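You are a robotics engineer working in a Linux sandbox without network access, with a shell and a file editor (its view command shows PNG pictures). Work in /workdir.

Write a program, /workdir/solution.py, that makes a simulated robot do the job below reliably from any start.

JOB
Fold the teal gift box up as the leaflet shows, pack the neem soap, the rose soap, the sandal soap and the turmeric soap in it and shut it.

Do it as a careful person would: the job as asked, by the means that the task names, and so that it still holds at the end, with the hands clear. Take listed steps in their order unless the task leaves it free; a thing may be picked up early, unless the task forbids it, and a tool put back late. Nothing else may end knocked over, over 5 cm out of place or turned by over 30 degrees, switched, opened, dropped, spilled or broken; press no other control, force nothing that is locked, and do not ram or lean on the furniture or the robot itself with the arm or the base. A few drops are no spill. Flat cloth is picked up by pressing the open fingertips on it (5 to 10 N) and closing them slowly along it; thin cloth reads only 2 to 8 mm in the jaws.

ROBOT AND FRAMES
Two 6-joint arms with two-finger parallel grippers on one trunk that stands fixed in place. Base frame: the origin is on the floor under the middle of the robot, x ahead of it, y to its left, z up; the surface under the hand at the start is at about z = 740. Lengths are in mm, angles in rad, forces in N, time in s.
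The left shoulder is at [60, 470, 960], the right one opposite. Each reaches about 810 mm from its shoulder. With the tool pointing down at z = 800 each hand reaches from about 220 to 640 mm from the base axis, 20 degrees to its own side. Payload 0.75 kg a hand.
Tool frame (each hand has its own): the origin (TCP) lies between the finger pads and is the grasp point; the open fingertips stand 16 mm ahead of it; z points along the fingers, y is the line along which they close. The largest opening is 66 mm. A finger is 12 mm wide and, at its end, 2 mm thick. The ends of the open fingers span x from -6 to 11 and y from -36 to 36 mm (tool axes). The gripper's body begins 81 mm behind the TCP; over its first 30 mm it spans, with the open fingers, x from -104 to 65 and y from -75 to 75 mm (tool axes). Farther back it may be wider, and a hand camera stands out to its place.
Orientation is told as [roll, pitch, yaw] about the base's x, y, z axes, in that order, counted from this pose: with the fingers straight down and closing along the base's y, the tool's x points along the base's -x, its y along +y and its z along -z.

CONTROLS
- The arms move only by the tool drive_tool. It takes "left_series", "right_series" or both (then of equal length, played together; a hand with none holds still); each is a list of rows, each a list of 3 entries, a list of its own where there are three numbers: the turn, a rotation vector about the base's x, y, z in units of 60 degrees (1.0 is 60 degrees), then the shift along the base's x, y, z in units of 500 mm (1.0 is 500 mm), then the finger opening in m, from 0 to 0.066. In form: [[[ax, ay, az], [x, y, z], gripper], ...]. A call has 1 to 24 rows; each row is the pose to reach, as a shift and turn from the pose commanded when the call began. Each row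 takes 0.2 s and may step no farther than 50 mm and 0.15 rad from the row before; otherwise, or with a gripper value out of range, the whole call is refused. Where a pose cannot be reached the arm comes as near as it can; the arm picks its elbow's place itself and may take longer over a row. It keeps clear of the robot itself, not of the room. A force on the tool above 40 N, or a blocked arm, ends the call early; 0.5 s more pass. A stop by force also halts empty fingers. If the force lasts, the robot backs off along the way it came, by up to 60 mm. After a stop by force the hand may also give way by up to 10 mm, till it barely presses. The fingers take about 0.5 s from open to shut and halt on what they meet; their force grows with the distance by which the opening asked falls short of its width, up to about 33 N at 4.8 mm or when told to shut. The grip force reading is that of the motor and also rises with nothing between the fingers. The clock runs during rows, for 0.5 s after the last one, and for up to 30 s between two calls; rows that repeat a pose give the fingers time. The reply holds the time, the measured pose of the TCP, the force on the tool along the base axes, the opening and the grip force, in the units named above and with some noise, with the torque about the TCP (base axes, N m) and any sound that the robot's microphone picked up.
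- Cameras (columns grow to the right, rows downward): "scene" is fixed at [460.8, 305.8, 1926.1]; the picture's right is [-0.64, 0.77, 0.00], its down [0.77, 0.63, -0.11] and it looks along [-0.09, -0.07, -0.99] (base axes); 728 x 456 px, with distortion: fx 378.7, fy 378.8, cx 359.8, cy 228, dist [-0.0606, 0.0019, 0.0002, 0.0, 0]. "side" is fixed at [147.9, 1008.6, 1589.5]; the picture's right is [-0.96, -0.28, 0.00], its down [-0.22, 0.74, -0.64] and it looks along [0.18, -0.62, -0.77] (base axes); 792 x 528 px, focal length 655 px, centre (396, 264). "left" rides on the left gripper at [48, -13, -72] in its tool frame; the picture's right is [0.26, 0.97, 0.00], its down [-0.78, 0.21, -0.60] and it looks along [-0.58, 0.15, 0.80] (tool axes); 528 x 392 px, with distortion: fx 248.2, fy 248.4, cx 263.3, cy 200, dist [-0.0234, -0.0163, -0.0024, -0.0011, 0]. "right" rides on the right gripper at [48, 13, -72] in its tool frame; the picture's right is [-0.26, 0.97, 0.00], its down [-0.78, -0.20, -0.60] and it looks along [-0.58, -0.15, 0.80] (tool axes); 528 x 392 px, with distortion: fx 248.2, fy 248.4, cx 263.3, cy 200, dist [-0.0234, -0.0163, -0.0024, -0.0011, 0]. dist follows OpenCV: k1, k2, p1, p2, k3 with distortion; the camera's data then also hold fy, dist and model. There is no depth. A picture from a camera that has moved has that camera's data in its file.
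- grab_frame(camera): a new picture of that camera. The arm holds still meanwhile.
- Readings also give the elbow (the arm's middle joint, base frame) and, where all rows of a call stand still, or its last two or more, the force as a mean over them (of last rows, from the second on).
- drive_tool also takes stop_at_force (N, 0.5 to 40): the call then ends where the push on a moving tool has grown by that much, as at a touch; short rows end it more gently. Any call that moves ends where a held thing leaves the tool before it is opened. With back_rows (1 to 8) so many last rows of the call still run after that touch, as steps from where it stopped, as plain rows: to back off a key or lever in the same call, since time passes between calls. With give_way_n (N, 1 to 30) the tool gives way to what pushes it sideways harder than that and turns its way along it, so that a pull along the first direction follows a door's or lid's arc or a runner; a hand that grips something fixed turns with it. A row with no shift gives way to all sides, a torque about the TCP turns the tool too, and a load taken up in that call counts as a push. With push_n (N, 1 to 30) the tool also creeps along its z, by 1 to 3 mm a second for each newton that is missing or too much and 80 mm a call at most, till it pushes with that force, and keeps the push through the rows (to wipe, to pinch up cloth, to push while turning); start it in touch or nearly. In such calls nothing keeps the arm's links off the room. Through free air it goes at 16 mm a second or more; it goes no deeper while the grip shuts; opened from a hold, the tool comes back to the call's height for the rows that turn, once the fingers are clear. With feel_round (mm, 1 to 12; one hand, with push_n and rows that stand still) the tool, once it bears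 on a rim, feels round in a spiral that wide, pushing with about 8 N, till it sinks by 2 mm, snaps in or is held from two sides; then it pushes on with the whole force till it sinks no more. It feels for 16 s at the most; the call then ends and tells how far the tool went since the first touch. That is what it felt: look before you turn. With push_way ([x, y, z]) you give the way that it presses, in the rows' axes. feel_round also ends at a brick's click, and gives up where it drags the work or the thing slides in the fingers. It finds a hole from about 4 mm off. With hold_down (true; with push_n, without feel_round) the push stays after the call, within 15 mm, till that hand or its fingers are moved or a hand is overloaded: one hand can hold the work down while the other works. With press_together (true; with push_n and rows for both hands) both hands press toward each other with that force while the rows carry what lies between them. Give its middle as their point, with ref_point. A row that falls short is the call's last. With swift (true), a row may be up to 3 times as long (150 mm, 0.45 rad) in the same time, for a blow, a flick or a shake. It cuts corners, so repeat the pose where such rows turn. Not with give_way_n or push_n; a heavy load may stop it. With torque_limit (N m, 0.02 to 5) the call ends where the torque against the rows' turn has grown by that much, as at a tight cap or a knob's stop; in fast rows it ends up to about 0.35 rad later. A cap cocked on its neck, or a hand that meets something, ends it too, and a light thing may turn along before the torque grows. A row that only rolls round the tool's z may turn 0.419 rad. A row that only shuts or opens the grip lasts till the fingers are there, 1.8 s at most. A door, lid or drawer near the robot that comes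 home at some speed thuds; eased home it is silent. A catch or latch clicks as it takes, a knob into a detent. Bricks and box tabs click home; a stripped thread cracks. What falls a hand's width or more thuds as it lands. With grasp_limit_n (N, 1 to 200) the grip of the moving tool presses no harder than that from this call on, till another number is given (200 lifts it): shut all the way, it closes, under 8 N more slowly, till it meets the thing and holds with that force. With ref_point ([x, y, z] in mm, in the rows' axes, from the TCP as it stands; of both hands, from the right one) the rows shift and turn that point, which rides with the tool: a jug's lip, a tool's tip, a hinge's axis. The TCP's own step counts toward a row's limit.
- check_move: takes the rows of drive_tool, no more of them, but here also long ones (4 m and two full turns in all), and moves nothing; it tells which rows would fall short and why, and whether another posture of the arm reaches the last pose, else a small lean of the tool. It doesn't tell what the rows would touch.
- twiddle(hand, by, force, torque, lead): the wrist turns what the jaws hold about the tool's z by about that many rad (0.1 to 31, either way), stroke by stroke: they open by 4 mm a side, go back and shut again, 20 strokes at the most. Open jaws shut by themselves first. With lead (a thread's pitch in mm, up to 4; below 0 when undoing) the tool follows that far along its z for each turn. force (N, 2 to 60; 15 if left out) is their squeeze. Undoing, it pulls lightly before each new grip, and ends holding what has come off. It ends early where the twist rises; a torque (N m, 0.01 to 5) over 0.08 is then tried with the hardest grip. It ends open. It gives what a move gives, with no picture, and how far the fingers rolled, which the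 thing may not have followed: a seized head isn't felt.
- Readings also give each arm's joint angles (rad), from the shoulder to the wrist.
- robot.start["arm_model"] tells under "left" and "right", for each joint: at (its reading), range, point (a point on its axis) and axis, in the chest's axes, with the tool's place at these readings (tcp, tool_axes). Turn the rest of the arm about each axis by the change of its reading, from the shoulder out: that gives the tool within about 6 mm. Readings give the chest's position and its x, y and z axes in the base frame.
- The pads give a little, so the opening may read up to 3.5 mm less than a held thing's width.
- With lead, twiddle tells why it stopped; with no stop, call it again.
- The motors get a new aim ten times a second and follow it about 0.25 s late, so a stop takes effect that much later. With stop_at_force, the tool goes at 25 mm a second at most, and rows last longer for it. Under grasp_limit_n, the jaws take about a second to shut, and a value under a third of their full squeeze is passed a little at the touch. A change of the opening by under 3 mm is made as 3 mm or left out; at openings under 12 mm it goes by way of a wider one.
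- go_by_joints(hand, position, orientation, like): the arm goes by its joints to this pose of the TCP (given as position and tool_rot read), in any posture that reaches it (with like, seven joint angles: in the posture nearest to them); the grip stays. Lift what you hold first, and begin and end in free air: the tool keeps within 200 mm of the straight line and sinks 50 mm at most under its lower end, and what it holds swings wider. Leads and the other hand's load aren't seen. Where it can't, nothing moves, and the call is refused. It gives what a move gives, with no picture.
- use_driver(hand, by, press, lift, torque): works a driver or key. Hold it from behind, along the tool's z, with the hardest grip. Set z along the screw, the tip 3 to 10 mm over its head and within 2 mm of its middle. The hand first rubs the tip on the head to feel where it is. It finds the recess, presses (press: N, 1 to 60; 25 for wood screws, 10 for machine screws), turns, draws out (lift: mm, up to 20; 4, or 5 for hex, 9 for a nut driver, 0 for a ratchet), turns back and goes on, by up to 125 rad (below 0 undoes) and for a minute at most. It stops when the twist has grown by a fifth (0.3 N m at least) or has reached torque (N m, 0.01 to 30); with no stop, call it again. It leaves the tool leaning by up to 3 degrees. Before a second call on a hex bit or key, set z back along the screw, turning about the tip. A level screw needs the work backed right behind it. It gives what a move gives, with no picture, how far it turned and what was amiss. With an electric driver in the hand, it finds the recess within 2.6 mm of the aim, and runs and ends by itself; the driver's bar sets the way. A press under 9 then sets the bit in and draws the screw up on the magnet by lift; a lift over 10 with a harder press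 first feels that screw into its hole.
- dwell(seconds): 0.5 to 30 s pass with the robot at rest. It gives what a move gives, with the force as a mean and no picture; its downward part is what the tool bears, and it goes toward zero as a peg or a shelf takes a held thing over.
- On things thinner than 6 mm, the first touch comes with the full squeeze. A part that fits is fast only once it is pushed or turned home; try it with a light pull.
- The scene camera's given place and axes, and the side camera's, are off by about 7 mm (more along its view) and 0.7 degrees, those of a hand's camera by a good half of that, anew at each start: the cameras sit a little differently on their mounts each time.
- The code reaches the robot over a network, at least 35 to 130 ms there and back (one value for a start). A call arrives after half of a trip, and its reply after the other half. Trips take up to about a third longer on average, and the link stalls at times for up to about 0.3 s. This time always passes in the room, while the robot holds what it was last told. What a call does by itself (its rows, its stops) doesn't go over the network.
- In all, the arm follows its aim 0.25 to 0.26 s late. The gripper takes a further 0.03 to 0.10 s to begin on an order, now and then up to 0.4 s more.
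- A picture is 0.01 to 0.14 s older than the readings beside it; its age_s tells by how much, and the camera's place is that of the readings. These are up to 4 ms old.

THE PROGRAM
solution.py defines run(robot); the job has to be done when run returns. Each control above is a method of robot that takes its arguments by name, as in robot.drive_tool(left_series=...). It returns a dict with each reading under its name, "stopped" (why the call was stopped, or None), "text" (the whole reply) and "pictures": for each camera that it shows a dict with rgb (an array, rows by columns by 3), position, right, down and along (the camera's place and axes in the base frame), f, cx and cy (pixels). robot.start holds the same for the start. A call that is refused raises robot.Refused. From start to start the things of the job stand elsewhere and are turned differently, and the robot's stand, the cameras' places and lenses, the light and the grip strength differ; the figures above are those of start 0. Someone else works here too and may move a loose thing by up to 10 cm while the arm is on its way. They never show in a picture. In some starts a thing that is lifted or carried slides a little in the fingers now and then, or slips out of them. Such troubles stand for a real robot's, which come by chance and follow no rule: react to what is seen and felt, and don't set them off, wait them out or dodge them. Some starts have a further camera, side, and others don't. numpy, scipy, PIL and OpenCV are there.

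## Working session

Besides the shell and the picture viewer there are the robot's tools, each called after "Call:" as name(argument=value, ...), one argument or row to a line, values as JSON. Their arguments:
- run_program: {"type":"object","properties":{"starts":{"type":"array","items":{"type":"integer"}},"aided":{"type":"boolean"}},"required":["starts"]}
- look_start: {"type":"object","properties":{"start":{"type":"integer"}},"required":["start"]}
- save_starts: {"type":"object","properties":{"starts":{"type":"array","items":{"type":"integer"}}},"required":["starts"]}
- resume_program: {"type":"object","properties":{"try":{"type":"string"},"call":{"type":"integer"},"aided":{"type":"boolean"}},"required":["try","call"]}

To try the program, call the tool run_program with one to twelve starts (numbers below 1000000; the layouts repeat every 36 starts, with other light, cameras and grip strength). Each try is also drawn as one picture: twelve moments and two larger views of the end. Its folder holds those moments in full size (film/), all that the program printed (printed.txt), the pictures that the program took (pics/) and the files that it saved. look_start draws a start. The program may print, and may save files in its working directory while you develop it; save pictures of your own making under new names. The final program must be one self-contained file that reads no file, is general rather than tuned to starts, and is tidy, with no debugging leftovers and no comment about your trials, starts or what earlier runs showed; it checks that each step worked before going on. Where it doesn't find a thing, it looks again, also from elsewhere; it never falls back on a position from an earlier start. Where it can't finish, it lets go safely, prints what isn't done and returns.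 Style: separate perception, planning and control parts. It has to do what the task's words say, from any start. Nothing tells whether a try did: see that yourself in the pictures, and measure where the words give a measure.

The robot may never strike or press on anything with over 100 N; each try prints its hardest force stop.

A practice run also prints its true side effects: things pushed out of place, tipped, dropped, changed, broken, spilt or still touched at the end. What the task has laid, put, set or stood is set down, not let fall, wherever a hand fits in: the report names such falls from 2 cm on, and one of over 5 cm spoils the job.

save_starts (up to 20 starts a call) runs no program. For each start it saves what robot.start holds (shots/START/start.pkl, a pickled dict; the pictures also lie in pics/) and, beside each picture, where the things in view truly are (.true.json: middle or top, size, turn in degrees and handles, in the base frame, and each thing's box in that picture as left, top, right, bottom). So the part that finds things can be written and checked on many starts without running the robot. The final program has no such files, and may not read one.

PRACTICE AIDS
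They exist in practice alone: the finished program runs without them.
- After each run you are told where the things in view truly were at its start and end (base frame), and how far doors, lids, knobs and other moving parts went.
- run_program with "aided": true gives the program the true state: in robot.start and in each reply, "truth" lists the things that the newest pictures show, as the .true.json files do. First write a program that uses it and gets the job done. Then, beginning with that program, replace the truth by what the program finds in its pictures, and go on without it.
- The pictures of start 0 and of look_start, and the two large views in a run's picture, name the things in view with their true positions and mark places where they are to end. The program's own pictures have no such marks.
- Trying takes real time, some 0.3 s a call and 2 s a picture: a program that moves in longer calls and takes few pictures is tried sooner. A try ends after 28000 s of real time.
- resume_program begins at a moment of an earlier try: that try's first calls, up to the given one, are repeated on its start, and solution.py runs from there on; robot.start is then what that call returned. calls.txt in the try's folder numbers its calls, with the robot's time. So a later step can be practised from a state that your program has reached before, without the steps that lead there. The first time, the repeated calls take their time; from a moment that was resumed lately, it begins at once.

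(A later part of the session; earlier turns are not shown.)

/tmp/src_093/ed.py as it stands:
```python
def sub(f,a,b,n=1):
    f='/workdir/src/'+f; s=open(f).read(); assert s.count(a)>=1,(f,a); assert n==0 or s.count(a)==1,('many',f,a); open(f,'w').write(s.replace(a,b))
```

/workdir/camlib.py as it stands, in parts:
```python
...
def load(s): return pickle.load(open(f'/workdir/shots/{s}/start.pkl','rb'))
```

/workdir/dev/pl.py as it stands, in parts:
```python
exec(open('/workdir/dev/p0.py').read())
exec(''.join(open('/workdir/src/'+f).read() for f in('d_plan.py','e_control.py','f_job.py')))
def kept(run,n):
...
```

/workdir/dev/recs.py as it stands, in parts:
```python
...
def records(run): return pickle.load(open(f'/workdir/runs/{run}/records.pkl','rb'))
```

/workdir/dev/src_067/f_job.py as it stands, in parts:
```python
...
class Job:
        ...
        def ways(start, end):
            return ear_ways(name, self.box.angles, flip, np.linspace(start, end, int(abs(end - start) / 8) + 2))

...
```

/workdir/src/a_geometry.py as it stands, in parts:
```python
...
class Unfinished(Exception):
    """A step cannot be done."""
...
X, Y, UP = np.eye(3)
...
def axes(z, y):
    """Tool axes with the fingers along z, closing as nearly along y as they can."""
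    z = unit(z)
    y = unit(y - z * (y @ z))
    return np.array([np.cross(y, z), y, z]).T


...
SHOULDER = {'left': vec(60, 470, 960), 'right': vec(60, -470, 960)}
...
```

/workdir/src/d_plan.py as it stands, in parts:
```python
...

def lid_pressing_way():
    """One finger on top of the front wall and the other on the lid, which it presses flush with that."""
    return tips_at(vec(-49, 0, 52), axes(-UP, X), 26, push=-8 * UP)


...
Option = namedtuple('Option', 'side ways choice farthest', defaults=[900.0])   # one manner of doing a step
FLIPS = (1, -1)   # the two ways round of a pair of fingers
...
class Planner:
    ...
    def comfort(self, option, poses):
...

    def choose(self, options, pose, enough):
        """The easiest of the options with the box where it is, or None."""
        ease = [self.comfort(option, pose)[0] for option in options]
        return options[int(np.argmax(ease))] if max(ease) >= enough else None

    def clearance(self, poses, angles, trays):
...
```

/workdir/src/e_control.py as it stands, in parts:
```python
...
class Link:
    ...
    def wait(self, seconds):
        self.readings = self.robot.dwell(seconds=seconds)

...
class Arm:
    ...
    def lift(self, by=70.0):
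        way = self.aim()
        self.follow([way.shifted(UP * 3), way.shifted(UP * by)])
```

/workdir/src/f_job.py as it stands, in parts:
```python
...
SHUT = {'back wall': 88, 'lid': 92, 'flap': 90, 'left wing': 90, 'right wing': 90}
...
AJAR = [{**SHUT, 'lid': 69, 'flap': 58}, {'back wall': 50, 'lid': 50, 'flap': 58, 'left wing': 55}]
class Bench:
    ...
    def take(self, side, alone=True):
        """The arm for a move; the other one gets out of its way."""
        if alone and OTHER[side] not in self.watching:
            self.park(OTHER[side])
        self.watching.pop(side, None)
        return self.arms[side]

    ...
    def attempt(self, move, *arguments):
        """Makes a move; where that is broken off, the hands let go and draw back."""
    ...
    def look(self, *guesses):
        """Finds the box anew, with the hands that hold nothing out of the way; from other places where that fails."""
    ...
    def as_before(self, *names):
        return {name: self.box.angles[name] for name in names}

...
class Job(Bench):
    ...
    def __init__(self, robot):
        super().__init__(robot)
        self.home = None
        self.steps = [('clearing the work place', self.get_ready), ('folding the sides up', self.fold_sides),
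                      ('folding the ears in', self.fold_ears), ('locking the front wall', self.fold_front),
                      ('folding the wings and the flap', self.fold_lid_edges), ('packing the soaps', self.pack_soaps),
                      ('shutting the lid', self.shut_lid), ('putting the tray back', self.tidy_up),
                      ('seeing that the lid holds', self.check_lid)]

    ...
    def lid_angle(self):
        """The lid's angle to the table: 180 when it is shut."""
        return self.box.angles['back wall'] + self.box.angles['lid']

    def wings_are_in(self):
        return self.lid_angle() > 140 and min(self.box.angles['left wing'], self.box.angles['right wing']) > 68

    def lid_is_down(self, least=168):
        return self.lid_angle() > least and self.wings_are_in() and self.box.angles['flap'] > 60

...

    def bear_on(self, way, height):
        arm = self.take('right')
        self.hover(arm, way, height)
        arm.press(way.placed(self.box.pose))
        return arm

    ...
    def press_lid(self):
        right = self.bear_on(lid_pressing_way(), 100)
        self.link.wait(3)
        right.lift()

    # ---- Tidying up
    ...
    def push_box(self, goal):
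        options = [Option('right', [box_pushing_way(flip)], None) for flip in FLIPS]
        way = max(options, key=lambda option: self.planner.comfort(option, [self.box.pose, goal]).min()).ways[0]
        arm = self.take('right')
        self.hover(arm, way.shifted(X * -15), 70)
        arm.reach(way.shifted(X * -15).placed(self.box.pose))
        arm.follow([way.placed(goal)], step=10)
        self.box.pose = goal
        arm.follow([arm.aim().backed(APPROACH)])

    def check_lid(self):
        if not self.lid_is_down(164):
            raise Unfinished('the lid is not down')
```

```bash
cd /workdir; cat > /tmp/lidz.py <<'EOF'
import pickle,sys,glob,numpy as np
for r in sys.argv[1:]:
    m,recs=pickle.load(open(f'/workdir/runs/{r}/records.pkl','rb'))
    out=[]
    for rec in recs[-5:]:
        th=rec['th']
        g=lambda n,k: th.get('teal gift box '+n,{}).get(k)
        f=g('lid flap','centre'); l=g('lid','centre')
        out.append(f"[{rec['pics'][-1][0]} bw{g('back wall','now')} l{g('lid','now')} lz{l and l[2]} fz{f and f[2]} est{rec['after'][3:17].round()[[3,4]].sum():.0f}]")
    print(r,*out[1:])
EOF
grep -n "^CREASES\|^ANGLE" src/*.py; python3 - <<'EOF'
import sys; sys.path.insert(0,'/workdir')
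import solution as S; print(S.ANGLE)
EOF
python3 /tmp/lidz.py $(ls runs | grep "^103_")
```

```text
src/b_box.py:47:CREASES = [name for name in PANELS if name != 'base']
src/c_sight.py:104:ANGLE = {name: 3 + i for i, name in enumerate(CREASES)}
{'front wall': 3, 'wall top': 4, 'inner wall': 5, 'back wall': 6, 'lid': 7, 'flap': 8, 'left side': 9, 'left front ear': 10, 'left back ear': 11, 'left wing': 12, 'right side': 13, 'right front ear': 14, 'right back ear': 15, 'right wing': 16}
103_start28 [757 bwNone l91.1 lz788.0 fz767.0 est177] [768 bwNone l91.1 lz788.0 fz767.0 est177] [781 bw89.9 l91.1 lz788.0 fzNone est177] [791 bw89.9 l91.1 lz788.0 fzNone est177]
103_start29 [758 bwNone l90.9 lz789.0 fz768.0 est175] [771 bwNone l91.1 lz789.0 fz768.0 est174] [784 bw89.3 l91.4 lz789.0 fzNone est176] [794 bw89.3 l91.4 lz789.0 fzNone est173]
103_start31 [752 bwNone l90.8 lz788.0 fz768.0 est175] [762 bwNone l90.9 lz789.0 fz768.0 est175] [775 bw87.2 l90.3 lz792.0 fzNone est174] [786 bw87.2 l90.3 lz792.0 fzNone est174]
103_start32 [762 bwNone lNone lzNone fz767.0 est178] [773 bwNone lNone lzNone fz768.0 est174] [784 bw89.5 l91.0 lz789.0 fzNone est173] [795 bw89.5 l91.0 lz789.0 fzNone est173]
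103_start34 [757 bwNone l90.3 lz789.0 fz768.0 est174] [768 bwNone l90.4 lz789.0 fz769.0 est173] [781 bw87.1 l90.1 lz792.0 fzNone est171] [791 bw87.1 l90.1 lz792.0 fzNone est171]
103_start35 [771 bw90.5 l58.3 lz821.0 fz848.0 est149] [790 bwNone lNone lzNone fz769.0 est175] [801 bwNone lNone lzNone fz769.0 est175] [811 bwNone lNone lzNone fz769.0 est176]
103_start43 [747 bw90.5 l57.2 lz822.0 fz851.0 est148] [766 bwNone l91.5 lz788.0 fz766.0 est176] [777 bwNone lNone lzNone fz766.0 est178] [787 bwNone lNone lzNone fz766.0 est178]
103_start46 [733 bwNone l92.9 lz787.0 fz765.0 est179] [746 bwNone l93.0 lz787.0 fz765.0 est178] [756 bwNone lNone lzNone fz768.0 est178] [767 bwNone lNone lzNone fz768.0 est178]
103_start47 [686 bwNone l87.3 lz792.0 fz775.0 est176] [697 bwNone l89.9 lz789.0 fz770.0 est175] [708 bw86.9 lNone lzNone fz781.0 est174] [718 bw86.9 lNone lzNone fz781.0 est173]
103_start54 [763 bwNone l90.7 lz788.0 fz767.0 est178] [774 bwNone l90.9 lz788.0 fz768.0 est176] [787 bw89.7 l91.0 lz789.0 fzNone est176] [797 bw89.7 l91.0 lz789.0 fzNone est175]
103_start55 [694 bw90.5 l57.6 lz822.0 fz848.0 est147] [713 bwNone l91.0 lz788.0 fz767.0 est174] [724 bwNone l91.1 lz788.0 fz767.0 est174] [734 bwNone l91.1 lz788.0 fz767.0 est175]
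103_start61 [650 bw90.5 l59.2 lz821.0 fz845.0 est151] [670 bwNone l91.8 lz788.0 fz766.0 est179] [683 bwNone l91.9 lz788.0 fz767.0 est178] [693 bwNone l91.9 lz788.0 fz767.0 est179]
```

View /workdir/runs/103_start47/film.png

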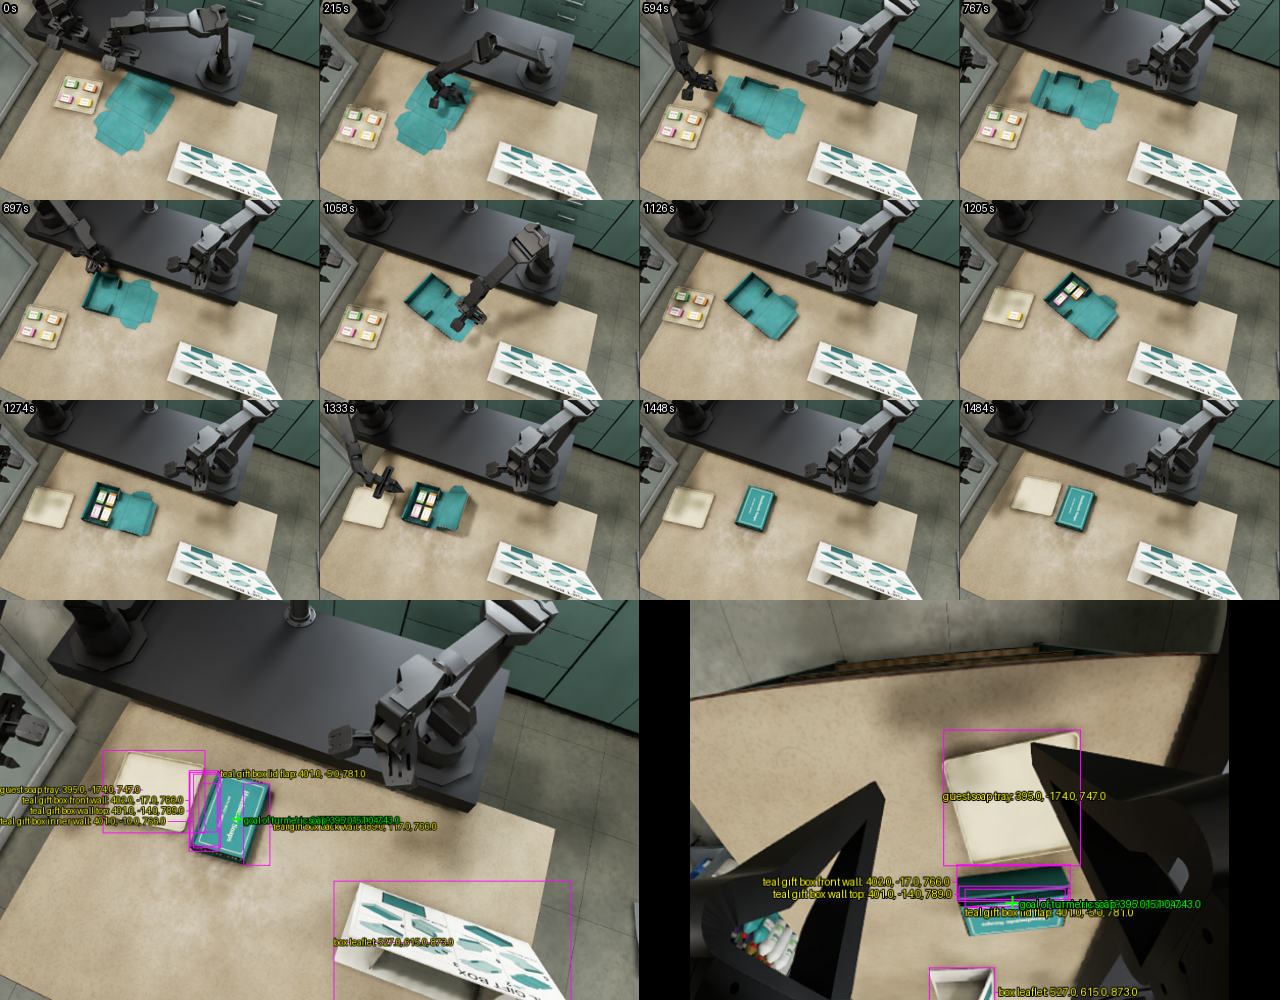

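```bash
cd /workdir/src; PYTHONPATH=. python3 - <<'EOF'
from ed import sub
sub('d_plan.py','''def lid_pressing_way():''','''def lid_pressing_way(flip):''')
sub('d_plan.py','''axes(-UP, X), 26, push=-8 * UP)''','''axes(-UP, flip * X), 26, push=-8 * UP)''')
sub('f_job.py','''    def bear_on(self, way, height):
        arm = self.take('right')
''','''    def bear_on(self, way, height, side='right'):
        arm = self.take(side)
''')
sub('f_job.py','''        right = self.bear_on(lid_pressing_way(), 100)
        self.link.wait(3)
        right.lift()
''','''        options = [Option(side, [lid_pressing_way(flip)], None) for side in SHOULDER for flip in FLIPS]
        option = self.planner.easiest(options, self.box.pose)
        arm = self.bear_on(option.ways[0], 100, option.side)
        self.link.wait(3)
        arm.lift()
''')
sub('f_job.py','''        way = max(options, key=lambda option: self.planner.comfort(option, [self.box.pose, goal]).min()).ways[0]
''','''        way = self.planner.easiest(options, [self.box.pose, goal]).ways[0]
''')
sub('d_plan.py','''    def choose(self, options, pose, enough):
        """The easiest of the options with the box where it is, or None."""
        ease = [self.comfort(option, pose)[0] for option in options]
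        return options[int(np.argmax(ease))] if max(ease) >= enough else None
''','''    def easiest(self, options, poses):
        return max(options, key=lambda option: self.comfort(option, poses).min())

    def choose(self, options, pose, enough):
        """The easiest of the options with the box where it is, or None."""
        option = self.easiest(options, pose)
        return option if self.comfort(option, pose)[0] >= enough else None
''')
sub('f_job.py','''('seeing that the lid holds', self.check_lid)]''','''('pressing the lid home', self.seat_lid)]''')
sub('f_job.py','''    def check_lid(self):
        if not self.lid_is_down(164):
            raise Unfinished('the lid is not down')
''','''    def seat_lid(self):
        """Pushing the box can work the flap up a little, so the lid is pressed once more."""
        for _ in range(3):
            is_pressed = self.wings_are_in() and self.attempt(self.press_lid)
            self.look(SHUT, *AJAR, self.as_before(*SHUT))
            if is_pressed and self.lid_is_down():
                return
        raise Unfinished('the lid is not down')
''')
sub('f_job.py','''    def lid_is_down(self, least=168):
        return self.lid_angle() > least and''','''    def lid_is_down(self):
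        return self.lid_angle() > 168 and''')
EOF
cat a_geometry.py b_box.py
```

```text
"""Fold the teal gift box as the leaflet shows, pack the four soaps in it and shut it.

Parts: geometry, the model of the box, perception, planning, arm control, and the job itself.
Lengths are in mm, forces in N, joint angles in rad, all other angles in degrees.
"""
from collections import namedtuple
from contextlib import suppress
from functools import partial

import cv2
import numpy as np
from scipy.spatial.transform import Rotation


class Unfinished(Exception):
    """A step cannot be done."""


# ======================================================================================
# Geometry
# ======================================================================================

X, Y, UP = np.eye(3)
TABLE = 740.0


def vec(*values):
    return np.array(values, float)


def sin(degrees):
    return np.sin(np.radians(degrees))


def cos(degrees):
    return np.cos(np.radians(degrees))


def unit(v):
    return np.asarray(v, float) / np.linalg.norm(v)


def turn(axis, degrees):
    """Rotation matrix (or matrices) about a unit axis."""
    x, y, z = axis
    cross = np.array([[0, -z, y], [z, 0, -x], [-y, x, 0]])
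    angle = np.asarray(degrees, float)[..., None, None]
    return np.eye(3) + sin(angle) * cross + (1 - cos(angle)) * (cross @ cross)


def turn_between(a, b):
    """Rotation vector that takes the axes a to the axes b."""
    return Rotation.from_matrix(b @ a.T).as_rotvec()


def axes(z, y):
    """Tool axes with the fingers along z, closing as nearly along y as they can."""
    z = unit(z)
    y = unit(y - z * (y @ z))
    return np.array([np.cross(y, z), y, z]).T


def place(pose, points):
    """Points of a thing that lies at pose (x, y, yaw; or many such), in the base frame."""
    pose = np.asarray(pose, float)
    origin = np.concatenate([pose[..., :2], np.full(pose.shape[:-1] + (1,), TABLE)], -1)
    if np.ndim(points) == 2:
        origin = origin[..., None, :]
    return origin + np.asarray(points, float) @ np.swapaxes(turn(UP, pose[..., 2]), -1, -2)


def rectangle(length, width, z=0.0):
    return np.array([[-1, -1, 0], [1, -1, 0], [1, 1, 0], [-1, 1, 0]]) * vec(length, width, 0) / 2 + UP * z


def outside(points, pose, size):
    """How far points lie outside a rectangle at a pose (or at many, one to each row of points)."""
    pose = np.asarray(pose, float)
    local = (points - place(pose, np.zeros((1, 3)))) @ turn(UP, pose[..., 2])
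    return (np.abs(local[..., :2]) - size[:2] / 2).max(-1)


def through(keys, count):
    """The keys, with each step from one to the next cut into so many."""
    return [np.asarray(keys[0], float)] + [stop for a, b in zip(keys, keys[1:]) for stop in np.linspace(a, b, count + 1)[1:]]


def along_outline(corners, step):
    """Points round a polygon, at most step apart."""
    return np.concatenate([np.linspace(a, b, int(np.linalg.norm(b - a) / step) + 1, endpoint=False)
                           for a, b in zip(corners, np.roll(corners, -1, 0))])


class Way(namedtuple('Way', 'p R gap push', defaults=[np.zeros(3)])):
    """A pose of a hand, its opening, and the force that its fingertips are to exert."""

    def shifted(self, by):
        return Way(self.p + by, self.R, self.gap)

    def backed(self, distance):
        return self.shifted(-self.R[:, 2] * distance)

    def opened(self, gap):
        return self._replace(gap=gap)

    def placed(self, pose):
        R = turn(UP, pose[2])
        return Way(place(pose, self.p), R @ self.R, self.gap, R @ self.push)


def ways_between(a, b, step, spin, jaw=100.0):
    """From one way straight to another, by at most so many mm, rad and mm of opening (and 8 N) at a time."""
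    rotation = turn_between(a.R, b.R)
    count = int(max(np.linalg.norm(b.p - a.p) / step, np.linalg.norm(rotation) / spin,
                    abs(b.gap - a.gap) / jaw, np.linalg.norm(b.push - a.push) / 8)) + 1
    return [Way(a.p + (b.p - a.p) * t, Rotation.from_rotvec(rotation * t).as_matrix() @ a.R,
                a.gap + (b.gap - a.gap) * t, a.push + (b.push - a.push) * t) for t in np.linspace(0, 1, count + 1)[1:]]


TIP = vec(4.5, 0, 16)   # middle of the fingertips' ends in the tool frame
TIP_WIDTH, TIP_THICKNESS, WIDEST = 11.0, 2.5, 66.0


def tips_at(point, R, gap, across=0.0, push=(0, 0, 0), lowest=False):
    """The way with the fingertips' end (so far across the jaws; or its lowest corner) at a point."""
    corner = -TIP_WIDTH / 2 * np.clip(R[2, 0] / 0.05, -1, 1) if lowest else 0.0
    return Way(point - R @ (TIP + vec(corner, across, 0)), R, gap, vec(*push))


# ---- Kinematics of the arms

SHOULDER = {'left': vec(60, 470, 960), 'right': vec(60, -470, 960)}
OTHER = {'left': 'right', 'right': 'left'}
JOINT_SIGNS = {'left': vec(-1, 1, 1, -1, 1, -1), 'right': np.ones(6)}
JOINT_LOW = vec(-3.054, -1.815, 0.035, -3.054, -1.833, -3.054)
JOINT_HIGH = vec(3.054, 1.222, 3.107, 3.054, 2.199, 3.054)
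UPPER_ARM, UPPER_ARM_BEND, FOREARM, HAND = 305.85, 0.1963, 300.0, 199.7
FINGERS_DOWN = np.diag([-1.0, 1, -1])
FLANGE = np.array([[0, 0, 1.0], [0, 1, 0], [-1, 0, 0]])
PLATFORM_FRONT, PLATFORM_UNDERSIDE, PLATFORM_TOP = 183.0, 785.0, 830.0


def joint(axis, angle):
    return turn(axis, np.degrees(angle))


def chain(side, q):
    """TCP, tool axes, and a point and the direction of each joint's axis."""
    shoulder, waist = SHOULDER[side], joint(UP, q[0])
    elbow = shoulder + waist @ joint(Y, q[1] + UPPER_ARM_BEND) @ UP * UPPER_ARM
    forearm = waist @ joint(Y, q[1] + q[2] - np.pi / 2)
    wrist = elbow + forearm[:, 0] * FOREARM
    rolled = forearm @ joint(X, q[3])
    R = rolled @ joint(Y, q[4]) @ joint(X, q[5]) @ FLANGE
    points = np.array([shoulder, shoulder, elbow, wrist, wrist, wrist])
    directions = np.array([UP, waist[:, 1], waist[:, 1], forearm[:, 0], rolled[:, 1], R[:, 2]])
    return wrist + R[:, 2] * HAND, R, points, directions


def forward(side, q):
    return chain(side, q)[:2]


def inverse(side, p, R):
    """Joint angles for one pose or many; nan where the arm is too short."""
    wrist = p - R[..., 2] * HAND - SHOULDER[side]
    out, distance = np.hypot(wrist[..., 0], wrist[..., 1]), np.linalg.norm(wrist, axis=-1)
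    with np.errstate(invalid='ignore'):
        at_shoulder = np.arccos((UPPER_ARM ** 2 + distance ** 2 - FOREARM ** 2) / (2 * UPPER_ARM * distance))
        at_elbow = np.arccos((UPPER_ARM ** 2 + FOREARM ** 2 - distance ** 2) / (2 * UPPER_ARM * FOREARM))
    q0 = np.arctan2(wrist[..., 1], wrist[..., 0])
    q1 = np.arctan2(out, wrist[..., 2]) - at_shoulder - UPPER_ARM_BEND
    q2 = np.pi - at_elbow + UPPER_ARM_BEND
    M = np.swapaxes(joint(UP, q0) @ joint(Y, q1 + q2 - np.pi / 2), -1, -2) @ R @ FLANGE.T
    return np.stack([q0, q1, q2, np.arctan2(M[..., 1, 0], -M[..., 2, 0]), np.arccos(np.clip(M[..., 0, 0], -1, 1)),
                     np.arctan2(M[..., 0, 1], M[..., 0, 2])], -1)


class Flaws:
    """How an arm differs from its drawing: the errors of its six joint readings (mrad),
    and of its shoulder's place (mm) and tilt (mrad)."""

    def __init__(self, side, errors=np.zeros(11)):
        self.side, self.offsets = side, errors[:6] / 1000
        self.shoulder, self.tilt = SHOULDER[side] + errors[6:9], cv2.Rodrigues(np.r_[errors[9:], 0] / 1000)[0]

    def forward(self, q):
        p, R = forward(self.side, q + self.offsets)
        return self.shoulder + self.tilt @ (p - SHOULDER[self.side]), self.tilt @ R

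    def inverse(self, p, R):
        return inverse(self.side, SHOULDER[self.side] + (p - self.shoulder) @ self.tilt, self.tilt.T @ R) - self.offsets


def joint_margin(q):
    return np.nan_to_num(np.minimum(q - JOINT_LOW, JOINT_HIGH - q).min(-1), nan=-1.0)


def block(xs, ys, zs):
    return np.array([[x, y, z] for x in xs for y in ys for z in zs], float)


# Rail, two cameras and wrist of a gripper, in its tool frame.
HAND_BLOCKS = [block((-37, 25), (-75, 75), (-103, -72)), block((25, 62), (-28, 28), (-93, -73)),
               block((-114, -37), (-22, 22), (-145, -96)), block((-35, 35), (-40, 40), (-230, -103))]


def hand_points(gap):
    fingers = [block((-half, half), (-gap / 2 - thick, gap / 2 + thick), [z])
               for z, half, thick in ((10, 15, 17), (-20, 17, 21), (-50, 27, 26))]
    return np.concatenate(HAND_BLOCKS + fingers)


# ======================================================================================
# The box: u (x) points from the base to the lid, v (y) to the left, z up from the table
# ======================================================================================

CARD = 2.8
Panel = namedtuple('Panel', 'parent hinge outward outline')   # as it lies in the flat blank


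def cut_blank():
    def flat(points):
        return np.array([[u, v, CARD / 2] for u, v in points])

    def both_halves(points):
        return flat(points + [(u, -v) for u, v in reversed(points)])

    def across(parent, u, half):
        return Panel(parent, vec(u, 0, CARD / 2), X * np.sign(u), both_halves(half))

    panels = {
        'base': Panel(None, None, None, both_halves([(-66.5, 101.5), (66.4, 101.5)])),
        'front wall': across('base', -66.5, [(-66.5, 101.5), (-115.2, 101.5)]),
        'wall top': across('front wall', -115.2, [(-115.2, 99.3), (-121.7, 99.3)]),
        'inner wall': across('wall top', -121.7, [(-121.7, 99.3), (-167, 96.5), (-167, 73), (-170.2, 71),
                                                  (-170.2, 41), (-167, 39)]),
        'back wall': across('base', 66.4, [(66.4, 101.5), (114.4, 101.5)]),
        'lid': across('back wall', 114.4, [(114.4, 97.2), (237.5, 97.2)]),
        'flap': across('lid', 237.5, [(237.5, 92), (276.5, 81)]),
    }
    for name, s in (('left', 1), ('right', -1)):
        def beside(parent, hinge, outward, points):
            return Panel(parent, vec(hinge[0], s * hinge[1], CARD / 2), outward, flat([(u, s * v) for u, v in points]))

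        panels[name + ' side'] = beside('base', (0, 101.5), s * Y,
                                        [(-63.5, 101.5), (-63.5, 149.7), (63, 149.7), (63, 101.5)])
        panels[name + ' front ear'] = beside(name + ' side', (-63.5, 126), -X,
                                             [(-63.5, 104.5), (-122, 104.5), (-122, 138), (-104, 148), (-63.5, 148)])
        panels[name + ' back ear'] = beside(name + ' side', (63, 126), X,
                                            [(63, 104.5), (118, 104.5), (118, 138), (100, 148), (63, 148)])
        panels[name + ' wing'] = beside('lid', (188, 97.2), s * Y, [(120.5, 97.2), (125, 112.5), (140, 126),
                                                                    (163, 137.5), (214, 137.5), (229.5, 97.2)])
    return panels


PANELS = cut_blank()
CREASES = [name for name in PANELS if name != 'base']
SOAP = vec(70, 40, 21)
TRAY, TRAY_FLOOR = vec(190, 220, 14), 4.0


def panel_frames(angles):
    """For each panel, (R, t) that take its points from the flat blank to their folded place."""
    frames = {'base': (np.eye(3), np.zeros(3))}
    for name in CREASES:
        panel = PANELS[name]
        R, t = frames[panel.parent]
        fold = turn(np.cross(panel.outward, UP), angles[name])
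        frames[name] = R @ fold, t + R @ (panel.hinge - fold @ panel.hinge)
    return frames


def footprint(angles, names=tuple(PANELS)):
    """Points along the edges of the panels."""
    return np.concatenate([along_outline(PANELS[name].outline, 40) @ R.T + t
                           for name, (R, t) in panel_frames(angles).items() if name in names])


def depth(name):
    """How far a panel reaches from its crease."""
    panel = PANELS[name]
    return 45.3 if name == 'inner wall' else ((panel.outline - panel.hinge) @ panel.outward).max()
```

```bash
cd /workdir/src; cat c_sight.py c_things.py c_track.py
```

```text
# ======================================================================================
# Perception: the model of the box is fitted to the outline of the teal in pictures
# ======================================================================================

def shade(darkness):
    """Teal is sorted into the shades 2 (as lying card) to 6 (as standing card); 1 is the table, 0 all else."""
    return 2 + np.round(4 * np.clip(darkness, 0, 1))


# How well what is seen (columns) agrees with the shade that the model expects there (rows).
AGREEMENT = np.zeros((16, 16), np.int8)
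AGREEMENT[2:7, 1], AGREEMENT[2:7, 2:7] = -7, 7 - np.abs(np.arange(5) - np.arange(5)[:, None])


class Picture:
    """A picture sorted by colour, its lens, and the place that is given for its camera."""

    def __init__(self, camera, data, mount=None):
        self.camera, self.mount = camera, mount
        self.p = vec(*data['position'])
        self.R = Rotation.from_matrix(np.array([data['right'], data['down'], data['along']]).T).as_matrix()
        self.focal, self.middle = vec(data['f'], data.get('fy', data['f'])), vec(data['cx'], data['cy'])
        self.distortion = data.get('dist', np.zeros(5))
        if mount:
            tool = self.R @ mount[1].T
            self.joints = inverse(camera, self.p - tool @ mount[0], tool)
        self.rgb = data['rgb'].astype(np.float32)
        self.teal = self.rgb @ np.float32([-1, 0.5, 0.5])
        self.light, smooth = self.rgb.mean(2), cv2.GaussianBlur(self.rgb, (0, 0), 0.6)
        self.is_teal = self.teal / (3 * self.light + 30) > 0.09
        self.yellow = smooth @ np.float32([0.7, 0.3, -1])
        warmth = self.yellow / (smooth.sum(2) + 30)
        beige = (self.light > 100) & (warmth > 0.03)
        warmth, light = warmth - np.median(np.r_[warmth[beige], 0.08]), self.light / np.median(np.r_[self.light[beige], 160])
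        self.is_table = ((warmth > -0.034) & (light > 0.62)) | ((warmth > -0.012) & (light > 0.42))
        self.is_white = ((warmth < -0.034) & (light > 0.8) | (warmth < -0.018) & (light > 1.2)) & (warmth > -0.13)
        tint = -np.diff(smooth) / (smooth.sum(2, keepdims=True) + 30)   # red over green, green over blue
        self.tint = tint - np.median(np.r_[tint[beige], [[0.04, 0.05]]], 0)
        self.is_plain = self.is_table & (np.linalg.norm(self.tint, axis=2) < 0.06)
        lit = np.percentile(np.r_[self.light[self.is_teal], 1], 85)
        self.kind = np.uint8(np.where(self.is_teal, shade((0.8 - self.light / lit) / 0.35), self.is_table))


class View:
    """A picture with its camera where it truly is. The errors are those of the camera's place
    (mm and mrad along its axes) and, for a hand's camera, the flaws of its arm."""

    def __init__(self, picture, errors):
        self.picture, p, R = picture, picture.p, picture.R
        if picture.mount:
            tcp, tool = Flaws(picture.camera, errors[6:]).forward(picture.joints)
            p, R = tcp + tool @ picture.mount[0], tool @ picture.mount[1]
        self.p, self.R = p + R @ errors[:3], R @ cv2.Rodrigues(errors[3:6] / 1000)[0]

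    def pixels(self, points):
        local = (points - self.p) @ self.R
        x, y = np.moveaxis(local[..., :2] / np.maximum(local[..., 2:], 5), -1, 0)
        k1, k2, p1, p2, k3 = self.picture.distortion
        r2 = np.minimum(x * x + y * y, 2.6)   # beyond the picture's corners the lens model is void
        gain, xy = 1 + r2 * (k1 + r2 * (k2 + r2 * k3)), np.clip(x * y, -1.3, 1.3)
        bent = np.stack([x * gain + 2 * p1 * xy + p2 * (r2 + 2 * np.minimum(x * x, r2)),
                         y * gain + 2 * p2 * xy + p1 * (r2 + 2 * np.minimum(y * y, r2))], -1)
        return np.clip(bent * self.picture.focal + self.picture.middle, -3000, 3000)

    def read(self, layer, pixels):
        """A layer of the picture at a grid of pixels; zero outside."""
        return cv2.remap(layer.astype(np.float32), pixels.astype(np.float32), None, cv2.INTER_LINEAR)

    def paint(self, polygons, values):
        """A picture of convex polygons (or the hulls of solids), the higher over the lower."""
        canvas = np.zeros(self.picture.light.shape, np.uint8)
        ends = np.cumsum([len(polygon) for polygon in polygons])[:-1]
        corners = np.split(np.int32(self.pixels(np.concatenate(polygons)) * 8), ends)
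        for i in np.argsort([polygon[:, 2].sum() / len(polygon) for polygon in polygons]):
            cv2.fillConvexPoly(canvas, cv2.convexHull(corners[i]), int(values[i]), shift=3)
        return canvas

    def sum_over(self, layer, solid):
        mask = self.paint([solid], [1])
        return cv2.mean(layer, mask)[0] * cv2.countNonZero(mask)


def climb(score, start, steps, halvings):
    """Goes uphill along the given steps, which are halved where none of them gains."""
    best, here = score(start), start
    for scale in 0.5 ** np.arange(halvings + 1):
        for _ in range(12):
            before = best
            for step in np.r_[steps, -steps] * scale:
                value = score(here + step)
                if value > best:
                    best, here = value, here + step
            if best == before:
                break
    return here, best


# All unknowns stand in one vector: the pose of the box, its angles, and the errors of the cameras.
POSE, ANGLES = slice(0, 3), slice(3, 17)
ERRORS = {'scene': slice(17, 23), 'left': slice(23, 40), 'right': slice(40, 57)}
UNKNOWNS = np.eye(57)
ANGLE = {name: 3 + i for i, name in enumerate(CREASES)}


def blank_map():
    """Which panel lies at each millimetre of the flat blank (-1: none), counted from (-200, -200)."""
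    labels = np.full((500, 400), -1, np.int32)
    for i, panel in enumerate(PANELS.values()):
        cv2.fillPoly(labels, [np.int32(np.round(panel.outline[:, 1::-1] + 200))], i)
    return labels


def panel_at(points):
    cells = np.clip(np.nan_to_num(points[..., :2]) + 200.5, 0, np.array(BLANK_MAP.shape) - 1).astype(int)
    return BLANK_MAP[cells[..., 0], cells[..., 1]]


def rim_points():
    """Points along the edges of all panels: their panel, place and outward direction in the flat blank."""
    rows = []
    for i, panel in enumerate(PANELS.values()):
        for a, b in zip(panel.outline, np.roll(panel.outline, -1, 0)):
            count, outward = int((np.linalg.norm(b - a) - 4) / 5), np.cross(unit(b - a), UP)
            outward *= -1 if panel_at((a + b) / 2 + 2 * outward) == i else 1
            rows += [(i, a + (b - a) * (k + 1) / (count + 1), outward) for k in range(count)]
    return [np.array(column) for column in zip(*rows)]


BLANK_MAP = blank_map()
RIM_PANEL, RIM_POINT, RIM_OUTWARD = rim_points()
RIM_IS_CUT = panel_at(RIM_POINT + 1.6 * RIM_OUTWARD) < 0
Match = namedtuple('Match', 'rim face target normal contradicted')


class Shape:
    """The panels of the box in the base frame."""

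    def __init__(self, x):
        frames, yaw = panel_frames(dict(zip(CREASES, x[ANGLES]))).values(), turn(UP, x[2])
        self.R = yaw @ np.array([R for R, _ in frames])
        self.t = place(x[POSE], np.array([t for _, t in frames]))
        self.polygons = [panel.outline @ R.T + t for panel, R, t in zip(PANELS.values(), self.R, self.t)]

    def likeness(self, view):
        """The pixels of teal that the panels cover in their own shade, less those of the table."""
        upward = np.sign(((view.p - self.t) * self.R[:, :, 2]).sum(1)) * self.R[:, 2, 2]
        expected = view.paint(self.polygons, 16 * shade((0.6 - upward) / 0.55))
        return cv2.sumElems(cv2.LUT(expected + view.picture.kind, AGREEMENT.ravel()))[0] / 7

    def rim(self, which, face):
        """Rim points on the upper (1) or lower (-1) face of the card."""
        panels = RIM_PANEL[which]
        return np.einsum('nij,nj->ni', self.R[panels], RIM_POINT[which] + np.outer(face * CARD / 2, UP)) + self.t[panels]

    def first_hit(self, eye, points):
        """At what share of the way from the eye to each point the line of sight meets a panel."""
        origin, rays = np.einsum('pji,pj->pi', self.R, eye - self.t)[:, None], (points - eye) @ self.R
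        share = (CARD / 2 - origin[..., 2]) / np.where(np.abs(rays[..., 2]) < 1e-6, 1e-6, rays[..., 2])
        hit = panel_at(origin + share[..., None] * rays) == np.arange(len(PANELS))[:, None]
        return np.where(hit & (share > 0), share, np.inf).min(0)

    def match(self, view, reach):
        """Finds, within so many pixels of the rim points in sight, where the teal ends."""
        R, picture, every = self.R[RIM_PANEL], view.picture, np.arange(len(RIM_PANEL))
        outward, up = np.einsum('nij,nj->ni', R, RIM_OUTWARD), R[:, :, 2]
        face = np.sign(((view.p - self.t[RIM_PANEL]) * up).sum(1) - CARD / 2)
        points = self.rim(every, face)
        rays = points - view.p
        distance = np.linalg.norm(rays, axis=1)
        aside = np.cross(rays, np.cross(up, outward))
        aside *= (np.sign((aside * outward).sum(1)) / (np.linalg.norm(aside, axis=1) + 1e-9))[:, None]
        grain = distance / picture.focal[0]   # mm to a pixel
        bare = np.isinf(self.first_hit(view.p, points + aside * 3 * grain[:, None]))
        cut_shows = RIM_IS_CUT & (-(aside * up).sum(1) * face * CARD > 0.9 * grain)
        rim = np.flatnonzero((bare | cut_shows) & (self.first_hit(view.p, points) > 1 - 2 / distance)
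                             & ((aside * outward).sum(1) * 30 > 3 * grain) & (rays @ view.R[:, 2] > 30))
        if not len(rim):
            return Match(rim, face[rim], np.zeros((0, 2)), np.zeros((0, 2)), 0)
        pixels = view.pixels(points[rim])
        tangent = view.pixels(points[rim] + np.cross(up, outward)[rim]) - pixels
        normal = tangent[:, ::-1] * (1, -1) / (np.linalg.norm(tangent, axis=1, keepdims=True) + 1e-9)
        normal *= np.sign((normal * (view.pixels(points[rim] + aside[rim]) - pixels)).sum(1, keepdims=True))
        steps = np.arange(-reach - 3, reach + 3.1, 0.5)
        across = pixels[:, None] + steps[:, None] * normal[:, None]
        teal, is_teal, is_table = (view.read(layer, across) for layer in (picture.teal, picture.is_teal, picture.is_table))
        drop = teal[:, 4:-8] - teal[:, 8:-4]
        valid = (is_teal[:, 2:-10] > 0.9) & np.where(bare[rim, None], is_table[:, 12:] > 0.9,
                                                     (drop > 0.4 * teal[:, 2:-10]) & (is_teal[:, 12:] > 0.9))
        best = np.argmax(drop * valid * (1 - 0.3 * np.abs(steps[6:-6]) / reach), 1).clip(1, drop.shape[1] - 2)
        rows = np.arange(len(rim))
        before, peak, after = (drop[rows, best + k] for k in (-1, 0, 1))
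        found = valid[rows, best] & (peak >= np.maximum(before, after)) & (peak > 6)
        offset = steps[6 + best] + 0.25 * (after - before) / np.maximum(2 * peak - before - after, 1e-3)
        middle = len(steps) // 2
        contradicted = (is_table[:, middle - 6] > 0.9) | (is_teal[:, middle + 6] > 0.9)
        return Match(rim[found], face[rim][found], (pixels + offset[:, None] * normal)[found], normal[found],
                     int((contradicted & bare[rim]).sum()))


def views_of(pictures, x):
    return [View(picture, x[ERRORS[picture.camera]]) for picture in pictures]


def likeness(views, x):
    return sum(map(Shape(x).likeness, views))


Fit = namedtuple('Fit', 'x doubt agreeing contradicted')


def fit_edges(pictures, x, expected, spread, reaches):
    """Moves the unknowns, each within its spread of what is expected, till the model lies on the edges."""
    free = np.flatnonzero(spread)

    def misses(x):
        shape = Shape(x)
        return np.concatenate([((view.pixels(shape.rim(m.rim, m.face)) - m.target) * m.normal).sum(1)
                               for view, m in zip(views_of(pictures, x), matches)])

    for reach in reaches:
        shape = Shape(x)
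        matches = [shape.match(view, reach) for view in views_of(pictures, x)]
        miss = misses(x)
        slopes = np.array([misses(x + 0.05 * UNKNOWNS[i]) - miss for i in free]).T / 0.05
        step = np.zeros(len(free))
        for scale in (reach, reach / 2, reach / 4, reach / 4):
            weighted = slopes.T / (1 + ((miss + slopes @ step) / scale) ** 2) ** 2
            information = weighted @ slopes + np.diag(spread[free] ** -2.0)
            step = np.linalg.solve(information, (expected - x)[free] / spread[free] ** 2 - weighted @ miss)
        x = x + step @ UNKNOWNS[free]
    doubt = np.sqrt(np.diag(np.linalg.inv(information))) @ UNKNOWNS[free]
    return Fit(x, doubt, int((np.abs(misses(x)) < 1).sum()), sum(m.contradicted for m in matches))


# A grid over the table, for maps of it.
CELL = 4.0
GRID = np.stack(np.meshgrid(np.arange(100, 860, CELL), np.arange(-620, 620, CELL), [TABLE], indexing='ij'), -1)[:, :, 0]


def cells(points):
    """The cells of the grid that lie nearest to points."""
    return np.clip(np.round((points[..., :2] - GRID[0, 0, :2]) / CELL), 0, np.array(GRID.shape[:2]) - 1).astype(int)


def from_above(view, layer, height=0.0):
    """A layer of the picture, laid over the grid."""
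    points = GRID + UP * height
    return view.read(layer, view.pixels(points)) * ((points - view.p) @ view.R[:, 2] > 30)


def patches(mask, least_area):
    """The grid points of each patch of a map, the largest first."""
    _, labels, stats, _ = cv2.connectedComponentsWithStats(np.uint8(mask))
    areas = stats[1:, cv2.CC_STAT_AREA] * CELL ** 2
    return [GRID[labels == i + 1] for i in np.argsort(-areas) if areas[i] >= least_area]


POSE_STEPS = UNKNOWNS[POSE] * vec(24, 24, 6)[:, None]


def search_table(views, x):
    """The unknowns with the box at the few places on the table where it fits best."""
    score, middle, tries = partial(likeness, views), footprint(dict(zip(CREASES, x[ANGLES]))).mean(0), [x]
    for view in views:
        for patch in patches(from_above(view, view.picture.is_teal) > 0.5, 4000)[:2]:
            tries += [np.r_[(patch.mean(0) - turn(UP, yaw) @ middle)[:2], yaw, x[3:]] for yaw in range(-130, 220, 15)]
    found = []
    for start in sorted(tries, key=score, reverse=True):
        if len(found) < 4 and all(np.abs((start - other)[POSE] * (1, 1, 2)).max() > 60 for other in found):
            found.append(climb(score, start, POSE_STEPS, 3)[0])
    return found


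# ---- The tray, the soaps and the room

def find_tray(views):
    """The pose of the tray, which is less red than the table and has a bright rim; and how well it shows."""
    rim = along_outline(rectangle(*TRAY[:2] - 5), 14)
    outward = np.sign(rim) * (np.abs(rim) > TRAY / 2 - 3) * (1, 1, 0)
    rim, outward = (points[np.abs(outward).sum(1) == 1] for points in (rim, outward))

    def score(poses):
        total = 0
        for view in views:
            def at(layer, out, height):
                return view.read(layer, view.pixels(place(poses, rim + outward * out + UP * height)))

            picture = view.picture
            plain = at(picture.is_plain, 10, 0) * at(picture.is_plain, -10, TRAY_FLOOR)
            step = at(picture.tint[..., 0], 10, 0) - at(picture.tint[..., 0], -10, TRAY_FLOOR)
            total += (np.clip(step / 0.015, -1, 1) * plain).mean(1)
        return total / len(views)

    poses = block(np.arange(290, 740, 14), np.arange(-500, 60, 14), np.arange(0, 180, 10))
    for spacing in (4, 1.5, 0):
        scores = np.concatenate([score(part) for part in np.array_split(poses, len(poses) // 5000 + 1)])
        poses = poses[np.argmax(scores)] + block(*[np.arange(-3, 4)] * 3) * spacing * vec(1, 1, 0.6)
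    return poses[0], scores.max()


# In the order of packing: each soap's hue, as a direction in the plane of tints, and the breadth of that.
SOAP_HUES = {'neem soap': (140, 25), 'rose soap': (-35, 30), 'sandal soap': (35, 20), 'turmeric soap': (76, 18)}
LABEL, SOAP_SEEN = 43.0, 0.33
WORK_PLACE = vec(480, -80, 0), vec(590, 960)   # pose and size of the area where soaps are looked for


def soap_colour(picture, name):
    hue, breadth = SOAP_HUES[name]
    red, yellow = np.moveaxis(picture.tint, -1, 0)
    near = np.abs(np.degrees(np.arctan2(yellow, red)) - hue) < breadth
    return np.clip((np.hypot(red, yellow) - 0.04) / 0.05, 0, 1) * near * (picture.light > 25)


def find_soap(views, name, floor):
    """The pose of a soap that lies so high over the table, and how clearly (0 to 1) each view shows it."""
    colours = [soap_colour(view.picture, name) for view in views]
    evidence, ones = [colour - 0.35 for colour in colours], [np.ones_like(colour) for colour in colours]
    solid, surround = (np.r_[rectangle(*SOAP[:2] + rim, floor), rectangle(*SOAP[:2] + rim, floor + SOAP[2])] for rim in (0, 30))
    label = rectangle(LABEL, SOAP[1], floor + SOAP[2])

    def between(pose, outer, inner, layers):
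        return vec(*(view.sum_over(layer, place(pose, outer)) - view.sum_over(layer, place(pose, inner))
                     for view, layer in zip(views, layers)))

    def score(pose):
        return between(pose, solid, label, evidence).sum()

    def clearness(pose):
        ends, around = (between(pose, *part, colours) / (between(pose, *part, ones) + 5)
                        for part in ((solid, label), (surround, solid)))
        return ends - around

    def best_of(starts):
        return max((climb(score, start, np.diag([8.0, 8, 8]), 4) for start in starts), key=lambda result: result[1])[0]

    def soap_near(middle):
        tries = [np.r_[middle + turn(UP, yaw)[:2, 0] * along, yaw] for yaw in range(0, 180, 15) for along in (-25, 0, 25)]
        pose = best_of(sorted(tries, key=score)[-4:])
        lengthwise = turn(UP, pose[2]) @ X * (SOAP[0] + LABEL) / 2   # one coloured end may have been taken for the other
        return best_of([pose, pose + lengthwise, pose - lengthwise])

    above = sum(from_above(view, colour, floor + SOAP[2]) for view, colour in zip(views, colours))
    above = cv2.GaussianBlur(above, (0, 0), 30 / CELL) * (outside(GRID, *WORK_PLACE) < 0)
    poses = []
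    while len(poses) < 4 and not any(np.sort(clearness(pose))[-2:].mean() > 0.5 for pose in poses):
        middle = GRID[np.unravel_index(np.argmax(above), above.shape)]
        poses.append(soap_near(middle[:2]))
        above *= np.linalg.norm(GRID - middle, axis=2) > 80
    pose = max(poses, key=lambda pose: clearness(pose).sum())
    return pose, clearness(pose)


class Room:
    """The near and the right edge of the table, and the leaflet's stand, as seen from above."""

    def __init__(self, view):
        picture, xs, ys = view.picture, GRID[:, 0, 0], GRID[0, :, 1]
        seen = from_above(view, np.ones_like(picture.light)) > 0.99
        yellow = from_above(view, np.where(picture.is_teal, 30, picture.yellow.clip(0, 60)))

        def edge(places, strip, axis, before):
            profile = (yellow * seen * strip).sum(axis) / ((seen * strip).sum(axis) + 1e-3)
            enough = (seen * strip).sum(axis) > 8
            rise = (profile[3:] - profile[:-3]) * enough[:-3] * (places[3:] < before)
            return places[np.argmax(rise) + 2] if rise.max() > 0.2 * np.median(profile[enough]) else places[enough][0]

        self.near = edge(xs, (ys > -250) & (ys < 500), 1, 330)
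        self.right = edge(ys, ((xs > 260) & (xs < 620))[:, None], 0, -150)
        paper = (from_above(view, picture.is_white) > 0.5) & (xs > 340)[:, None] & (ys > 200)
        paper = cv2.morphologyEx(np.uint8(paper), cv2.MORPH_OPEN, np.ones((3, 3)))
        free = np.ones(seen.shape, np.uint8)
        for patch in patches(paper, 3000)[:1]:
            cv2.fillConvexPoly(free, cv2.convexHull(np.int32(cells(patch)[:, ::-1])), 0)
        self.from_stand = cv2.distanceTransform(free, cv2.DIST_L2, 5).clip(0, 100) * CELL

    def off_stand(self, points):
        return self.from_stand[tuple(np.moveaxis(cells(points), -1, 0))]

    def on_table(self, points):
        return np.minimum(points[..., 0] - self.near, points[..., 1] - self.right)


# ---- Keeping track

CAMERAS = ('scene', 'left', 'right')
CAMERA_SPREAD = np.r_[8, 8, 8, 10, 10, 10, [4, 4, 4, 5, 5, 5, 15, 8, 8, 50, 50, 50, 3, 3, 3, 4, 4] * 2]
AIMING_STEPS = np.concatenate([UNKNOWNS[ERRORS['scene']][3:] * 8] + [UNKNOWNS[ERRORS[side]][9:12] * 40 for side in SHOULDER])
SWEEPS = {name: np.arange(-50 if name.endswith('ear') else 0, 111, 10) for name in CREASES}   # where creases are looked for


class Box:
    def __init__(self):
        self.pose, self.angles = vec(350, 150, 0), dict.fromkeys(CREASES, 0.0)

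    def height(self):
        return footprint(self.angles)[:, 2].max()

    def middle(self):
        edges = footprint(self.angles)
        return place(self.pose, (edges.min(0) + edges.max(0)) / 2)


def tool_axes(readings, side):
    return Rotation.from_euler('xyz', readings[side + '_tool_rot']).as_matrix() @ FINGERS_DOWN


def merit(fit):
    return fit.agreeing - fit.contradicted


def is_sound(fit):
    return fit.agreeing > 40 and fit.contradicted < 0.5 * fit.agreeing


class Eyes:
    """Takes the pictures, and keeps what they tell of the box and of the cameras' errors."""

    def __init__(self, robot):
        self.robot, self.box, self.errors, self.mounts = robot, Box(), np.zeros(len(CAMERA_SPREAD)), {}
        self.worked = set()   # the creases that may no longer be flat
        for side in SHOULDER:
            camera, tool = Picture(side, robot.start['pictures'][side]), tool_axes(robot.start, side)
            self.mounts[side] = tool.T @ (camera.p - robot.start[side + '_position']), tool.T @ camera.R

    def shoot(self, *cameras):
        return [Picture(camera, self.robot.grab_frame(camera=camera)['pictures'][camera], self.mounts.get(camera))
                for camera in cameras]

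    def unknowns(self, angles=()):
        return np.r_[self.box.pose, list({**self.box.angles, **dict(angles)}.values()), self.errors]

    def views(self, pictures):
        return views_of(pictures, self.unknowns())

    def flaws(self, side):
        return Flaws(side, self.unknowns()[ERRORS[side]][6:])

    def adopt(self, fit):
        """Takes a fit over if it agrees with the pictures."""
        if is_sound(fit):
            self.box.pose, self.box.angles = fit.x[POSE].copy(), dict(zip(CREASES, fit.x[ANGLES]))
            self.errors = fit.x[ANGLES.stop:]
        return is_sound(fit)

    def calibrate(self, pictures, search=False):
        """Finds the flat blank and, from its outline, how far the cameras and the joints' readings are off."""
        def refine(x):
            x = climb(lambda x: likeness(views_of(pictures, x), x), x, np.r_[POSE_STEPS / 2, AIMING_STEPS], 2)[0]
            spread = np.r_[50, 50, 10, np.zeros(len(CREASES)), CAMERA_SPREAD]
            return fit_edges(pictures, x, x * (np.arange(len(x)) < ANGLES.stop), spread, (16, 12, 8, 5, 3, 2, 2))

        starts = search_table(self.views(pictures), self.unknowns()) if search else [self.unknowns()]
        return self.adopt(max(map(refine, starts), key=merit))

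    def locate(self, pictures, guesses):
        """Finds the box, whose angles are likely to be as before but for one of the guesses."""
        views = self.views(pictures)
        loose = [name for name in CREASES if any(name in guess for guess in guesses)]
        steps = np.r_[POSE_STEPS / 4, UNKNOWNS[[ANGLE[name] for name in loose]] * 8]
        freedom = np.array([name in loose for name in CREASES])
        self.worked |= set(loose)

        def score(expected, x):
            change = np.abs(x - expected)[ANGLES]
            return likeness(views, x) - np.where(freedom, 0.8 * change, np.minimum(6 * change, 120 + 0.5 * change)).sum()

        def on_edges(x, expected):
            free = freedom | (np.abs(x - expected)[ANGLES] > 0)
            return fit_edges(pictures, x, x, np.r_[20, 20, 5, 2 + 4 * free, 0 * self.errors], (5, 3, 2, 2))

        def refine(starts):
            """The likeliest shape; or one of the guesses as it stands, where that agrees much better with the edges."""
            rough = [climb(partial(score, x), x, POSE_STEPS / 2, 2)[0] for x in starts]
            expected, (x, _) = max(((x, climb(partial(score, x), x, steps * 2, 2)) for x in rough), key=lambda pair: pair[1][1])
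            for name in sorted(filter(self.worked.__contains__, SWEEPS), key=lambda name: name not in loose):
                x = max([x, *(x + UNKNOWNS[ANGLE[name]] * (angle - x[ANGLE[name]]) for angle in SWEEPS[name])],
                        key=partial(score, expected))
            changed = np.abs(x - expected)[ANGLES] > 0
            x = climb(partial(score, expected), x, np.r_[POSE_STEPS / 8, UNKNOWNS[ANGLES][changed | freedom] * 5], 1)[0]
            likeliest = on_edges(x, expected)
            return max([likeliest, *(on_edges(x, x) for x in rough)], key=lambda fit: merit(fit) + 25 * (fit is likeliest))

        starts = [self.unknowns(guess) for guess in guesses]
        return self.adopt(refine(starts)) or self.adopt(refine([x for start in starts for x in search_table(views, start)]))

    def box_is_in_place(self, pictures):
        x = self.unknowns()
        score = partial(likeness, self.views(pictures))
        best, value = climb(score, x, POSE_STEPS / 2, 2)
        return np.abs((best - x)[POSE] / (9, 9, 4)).max() < 1 or value < score(x) + 60
```

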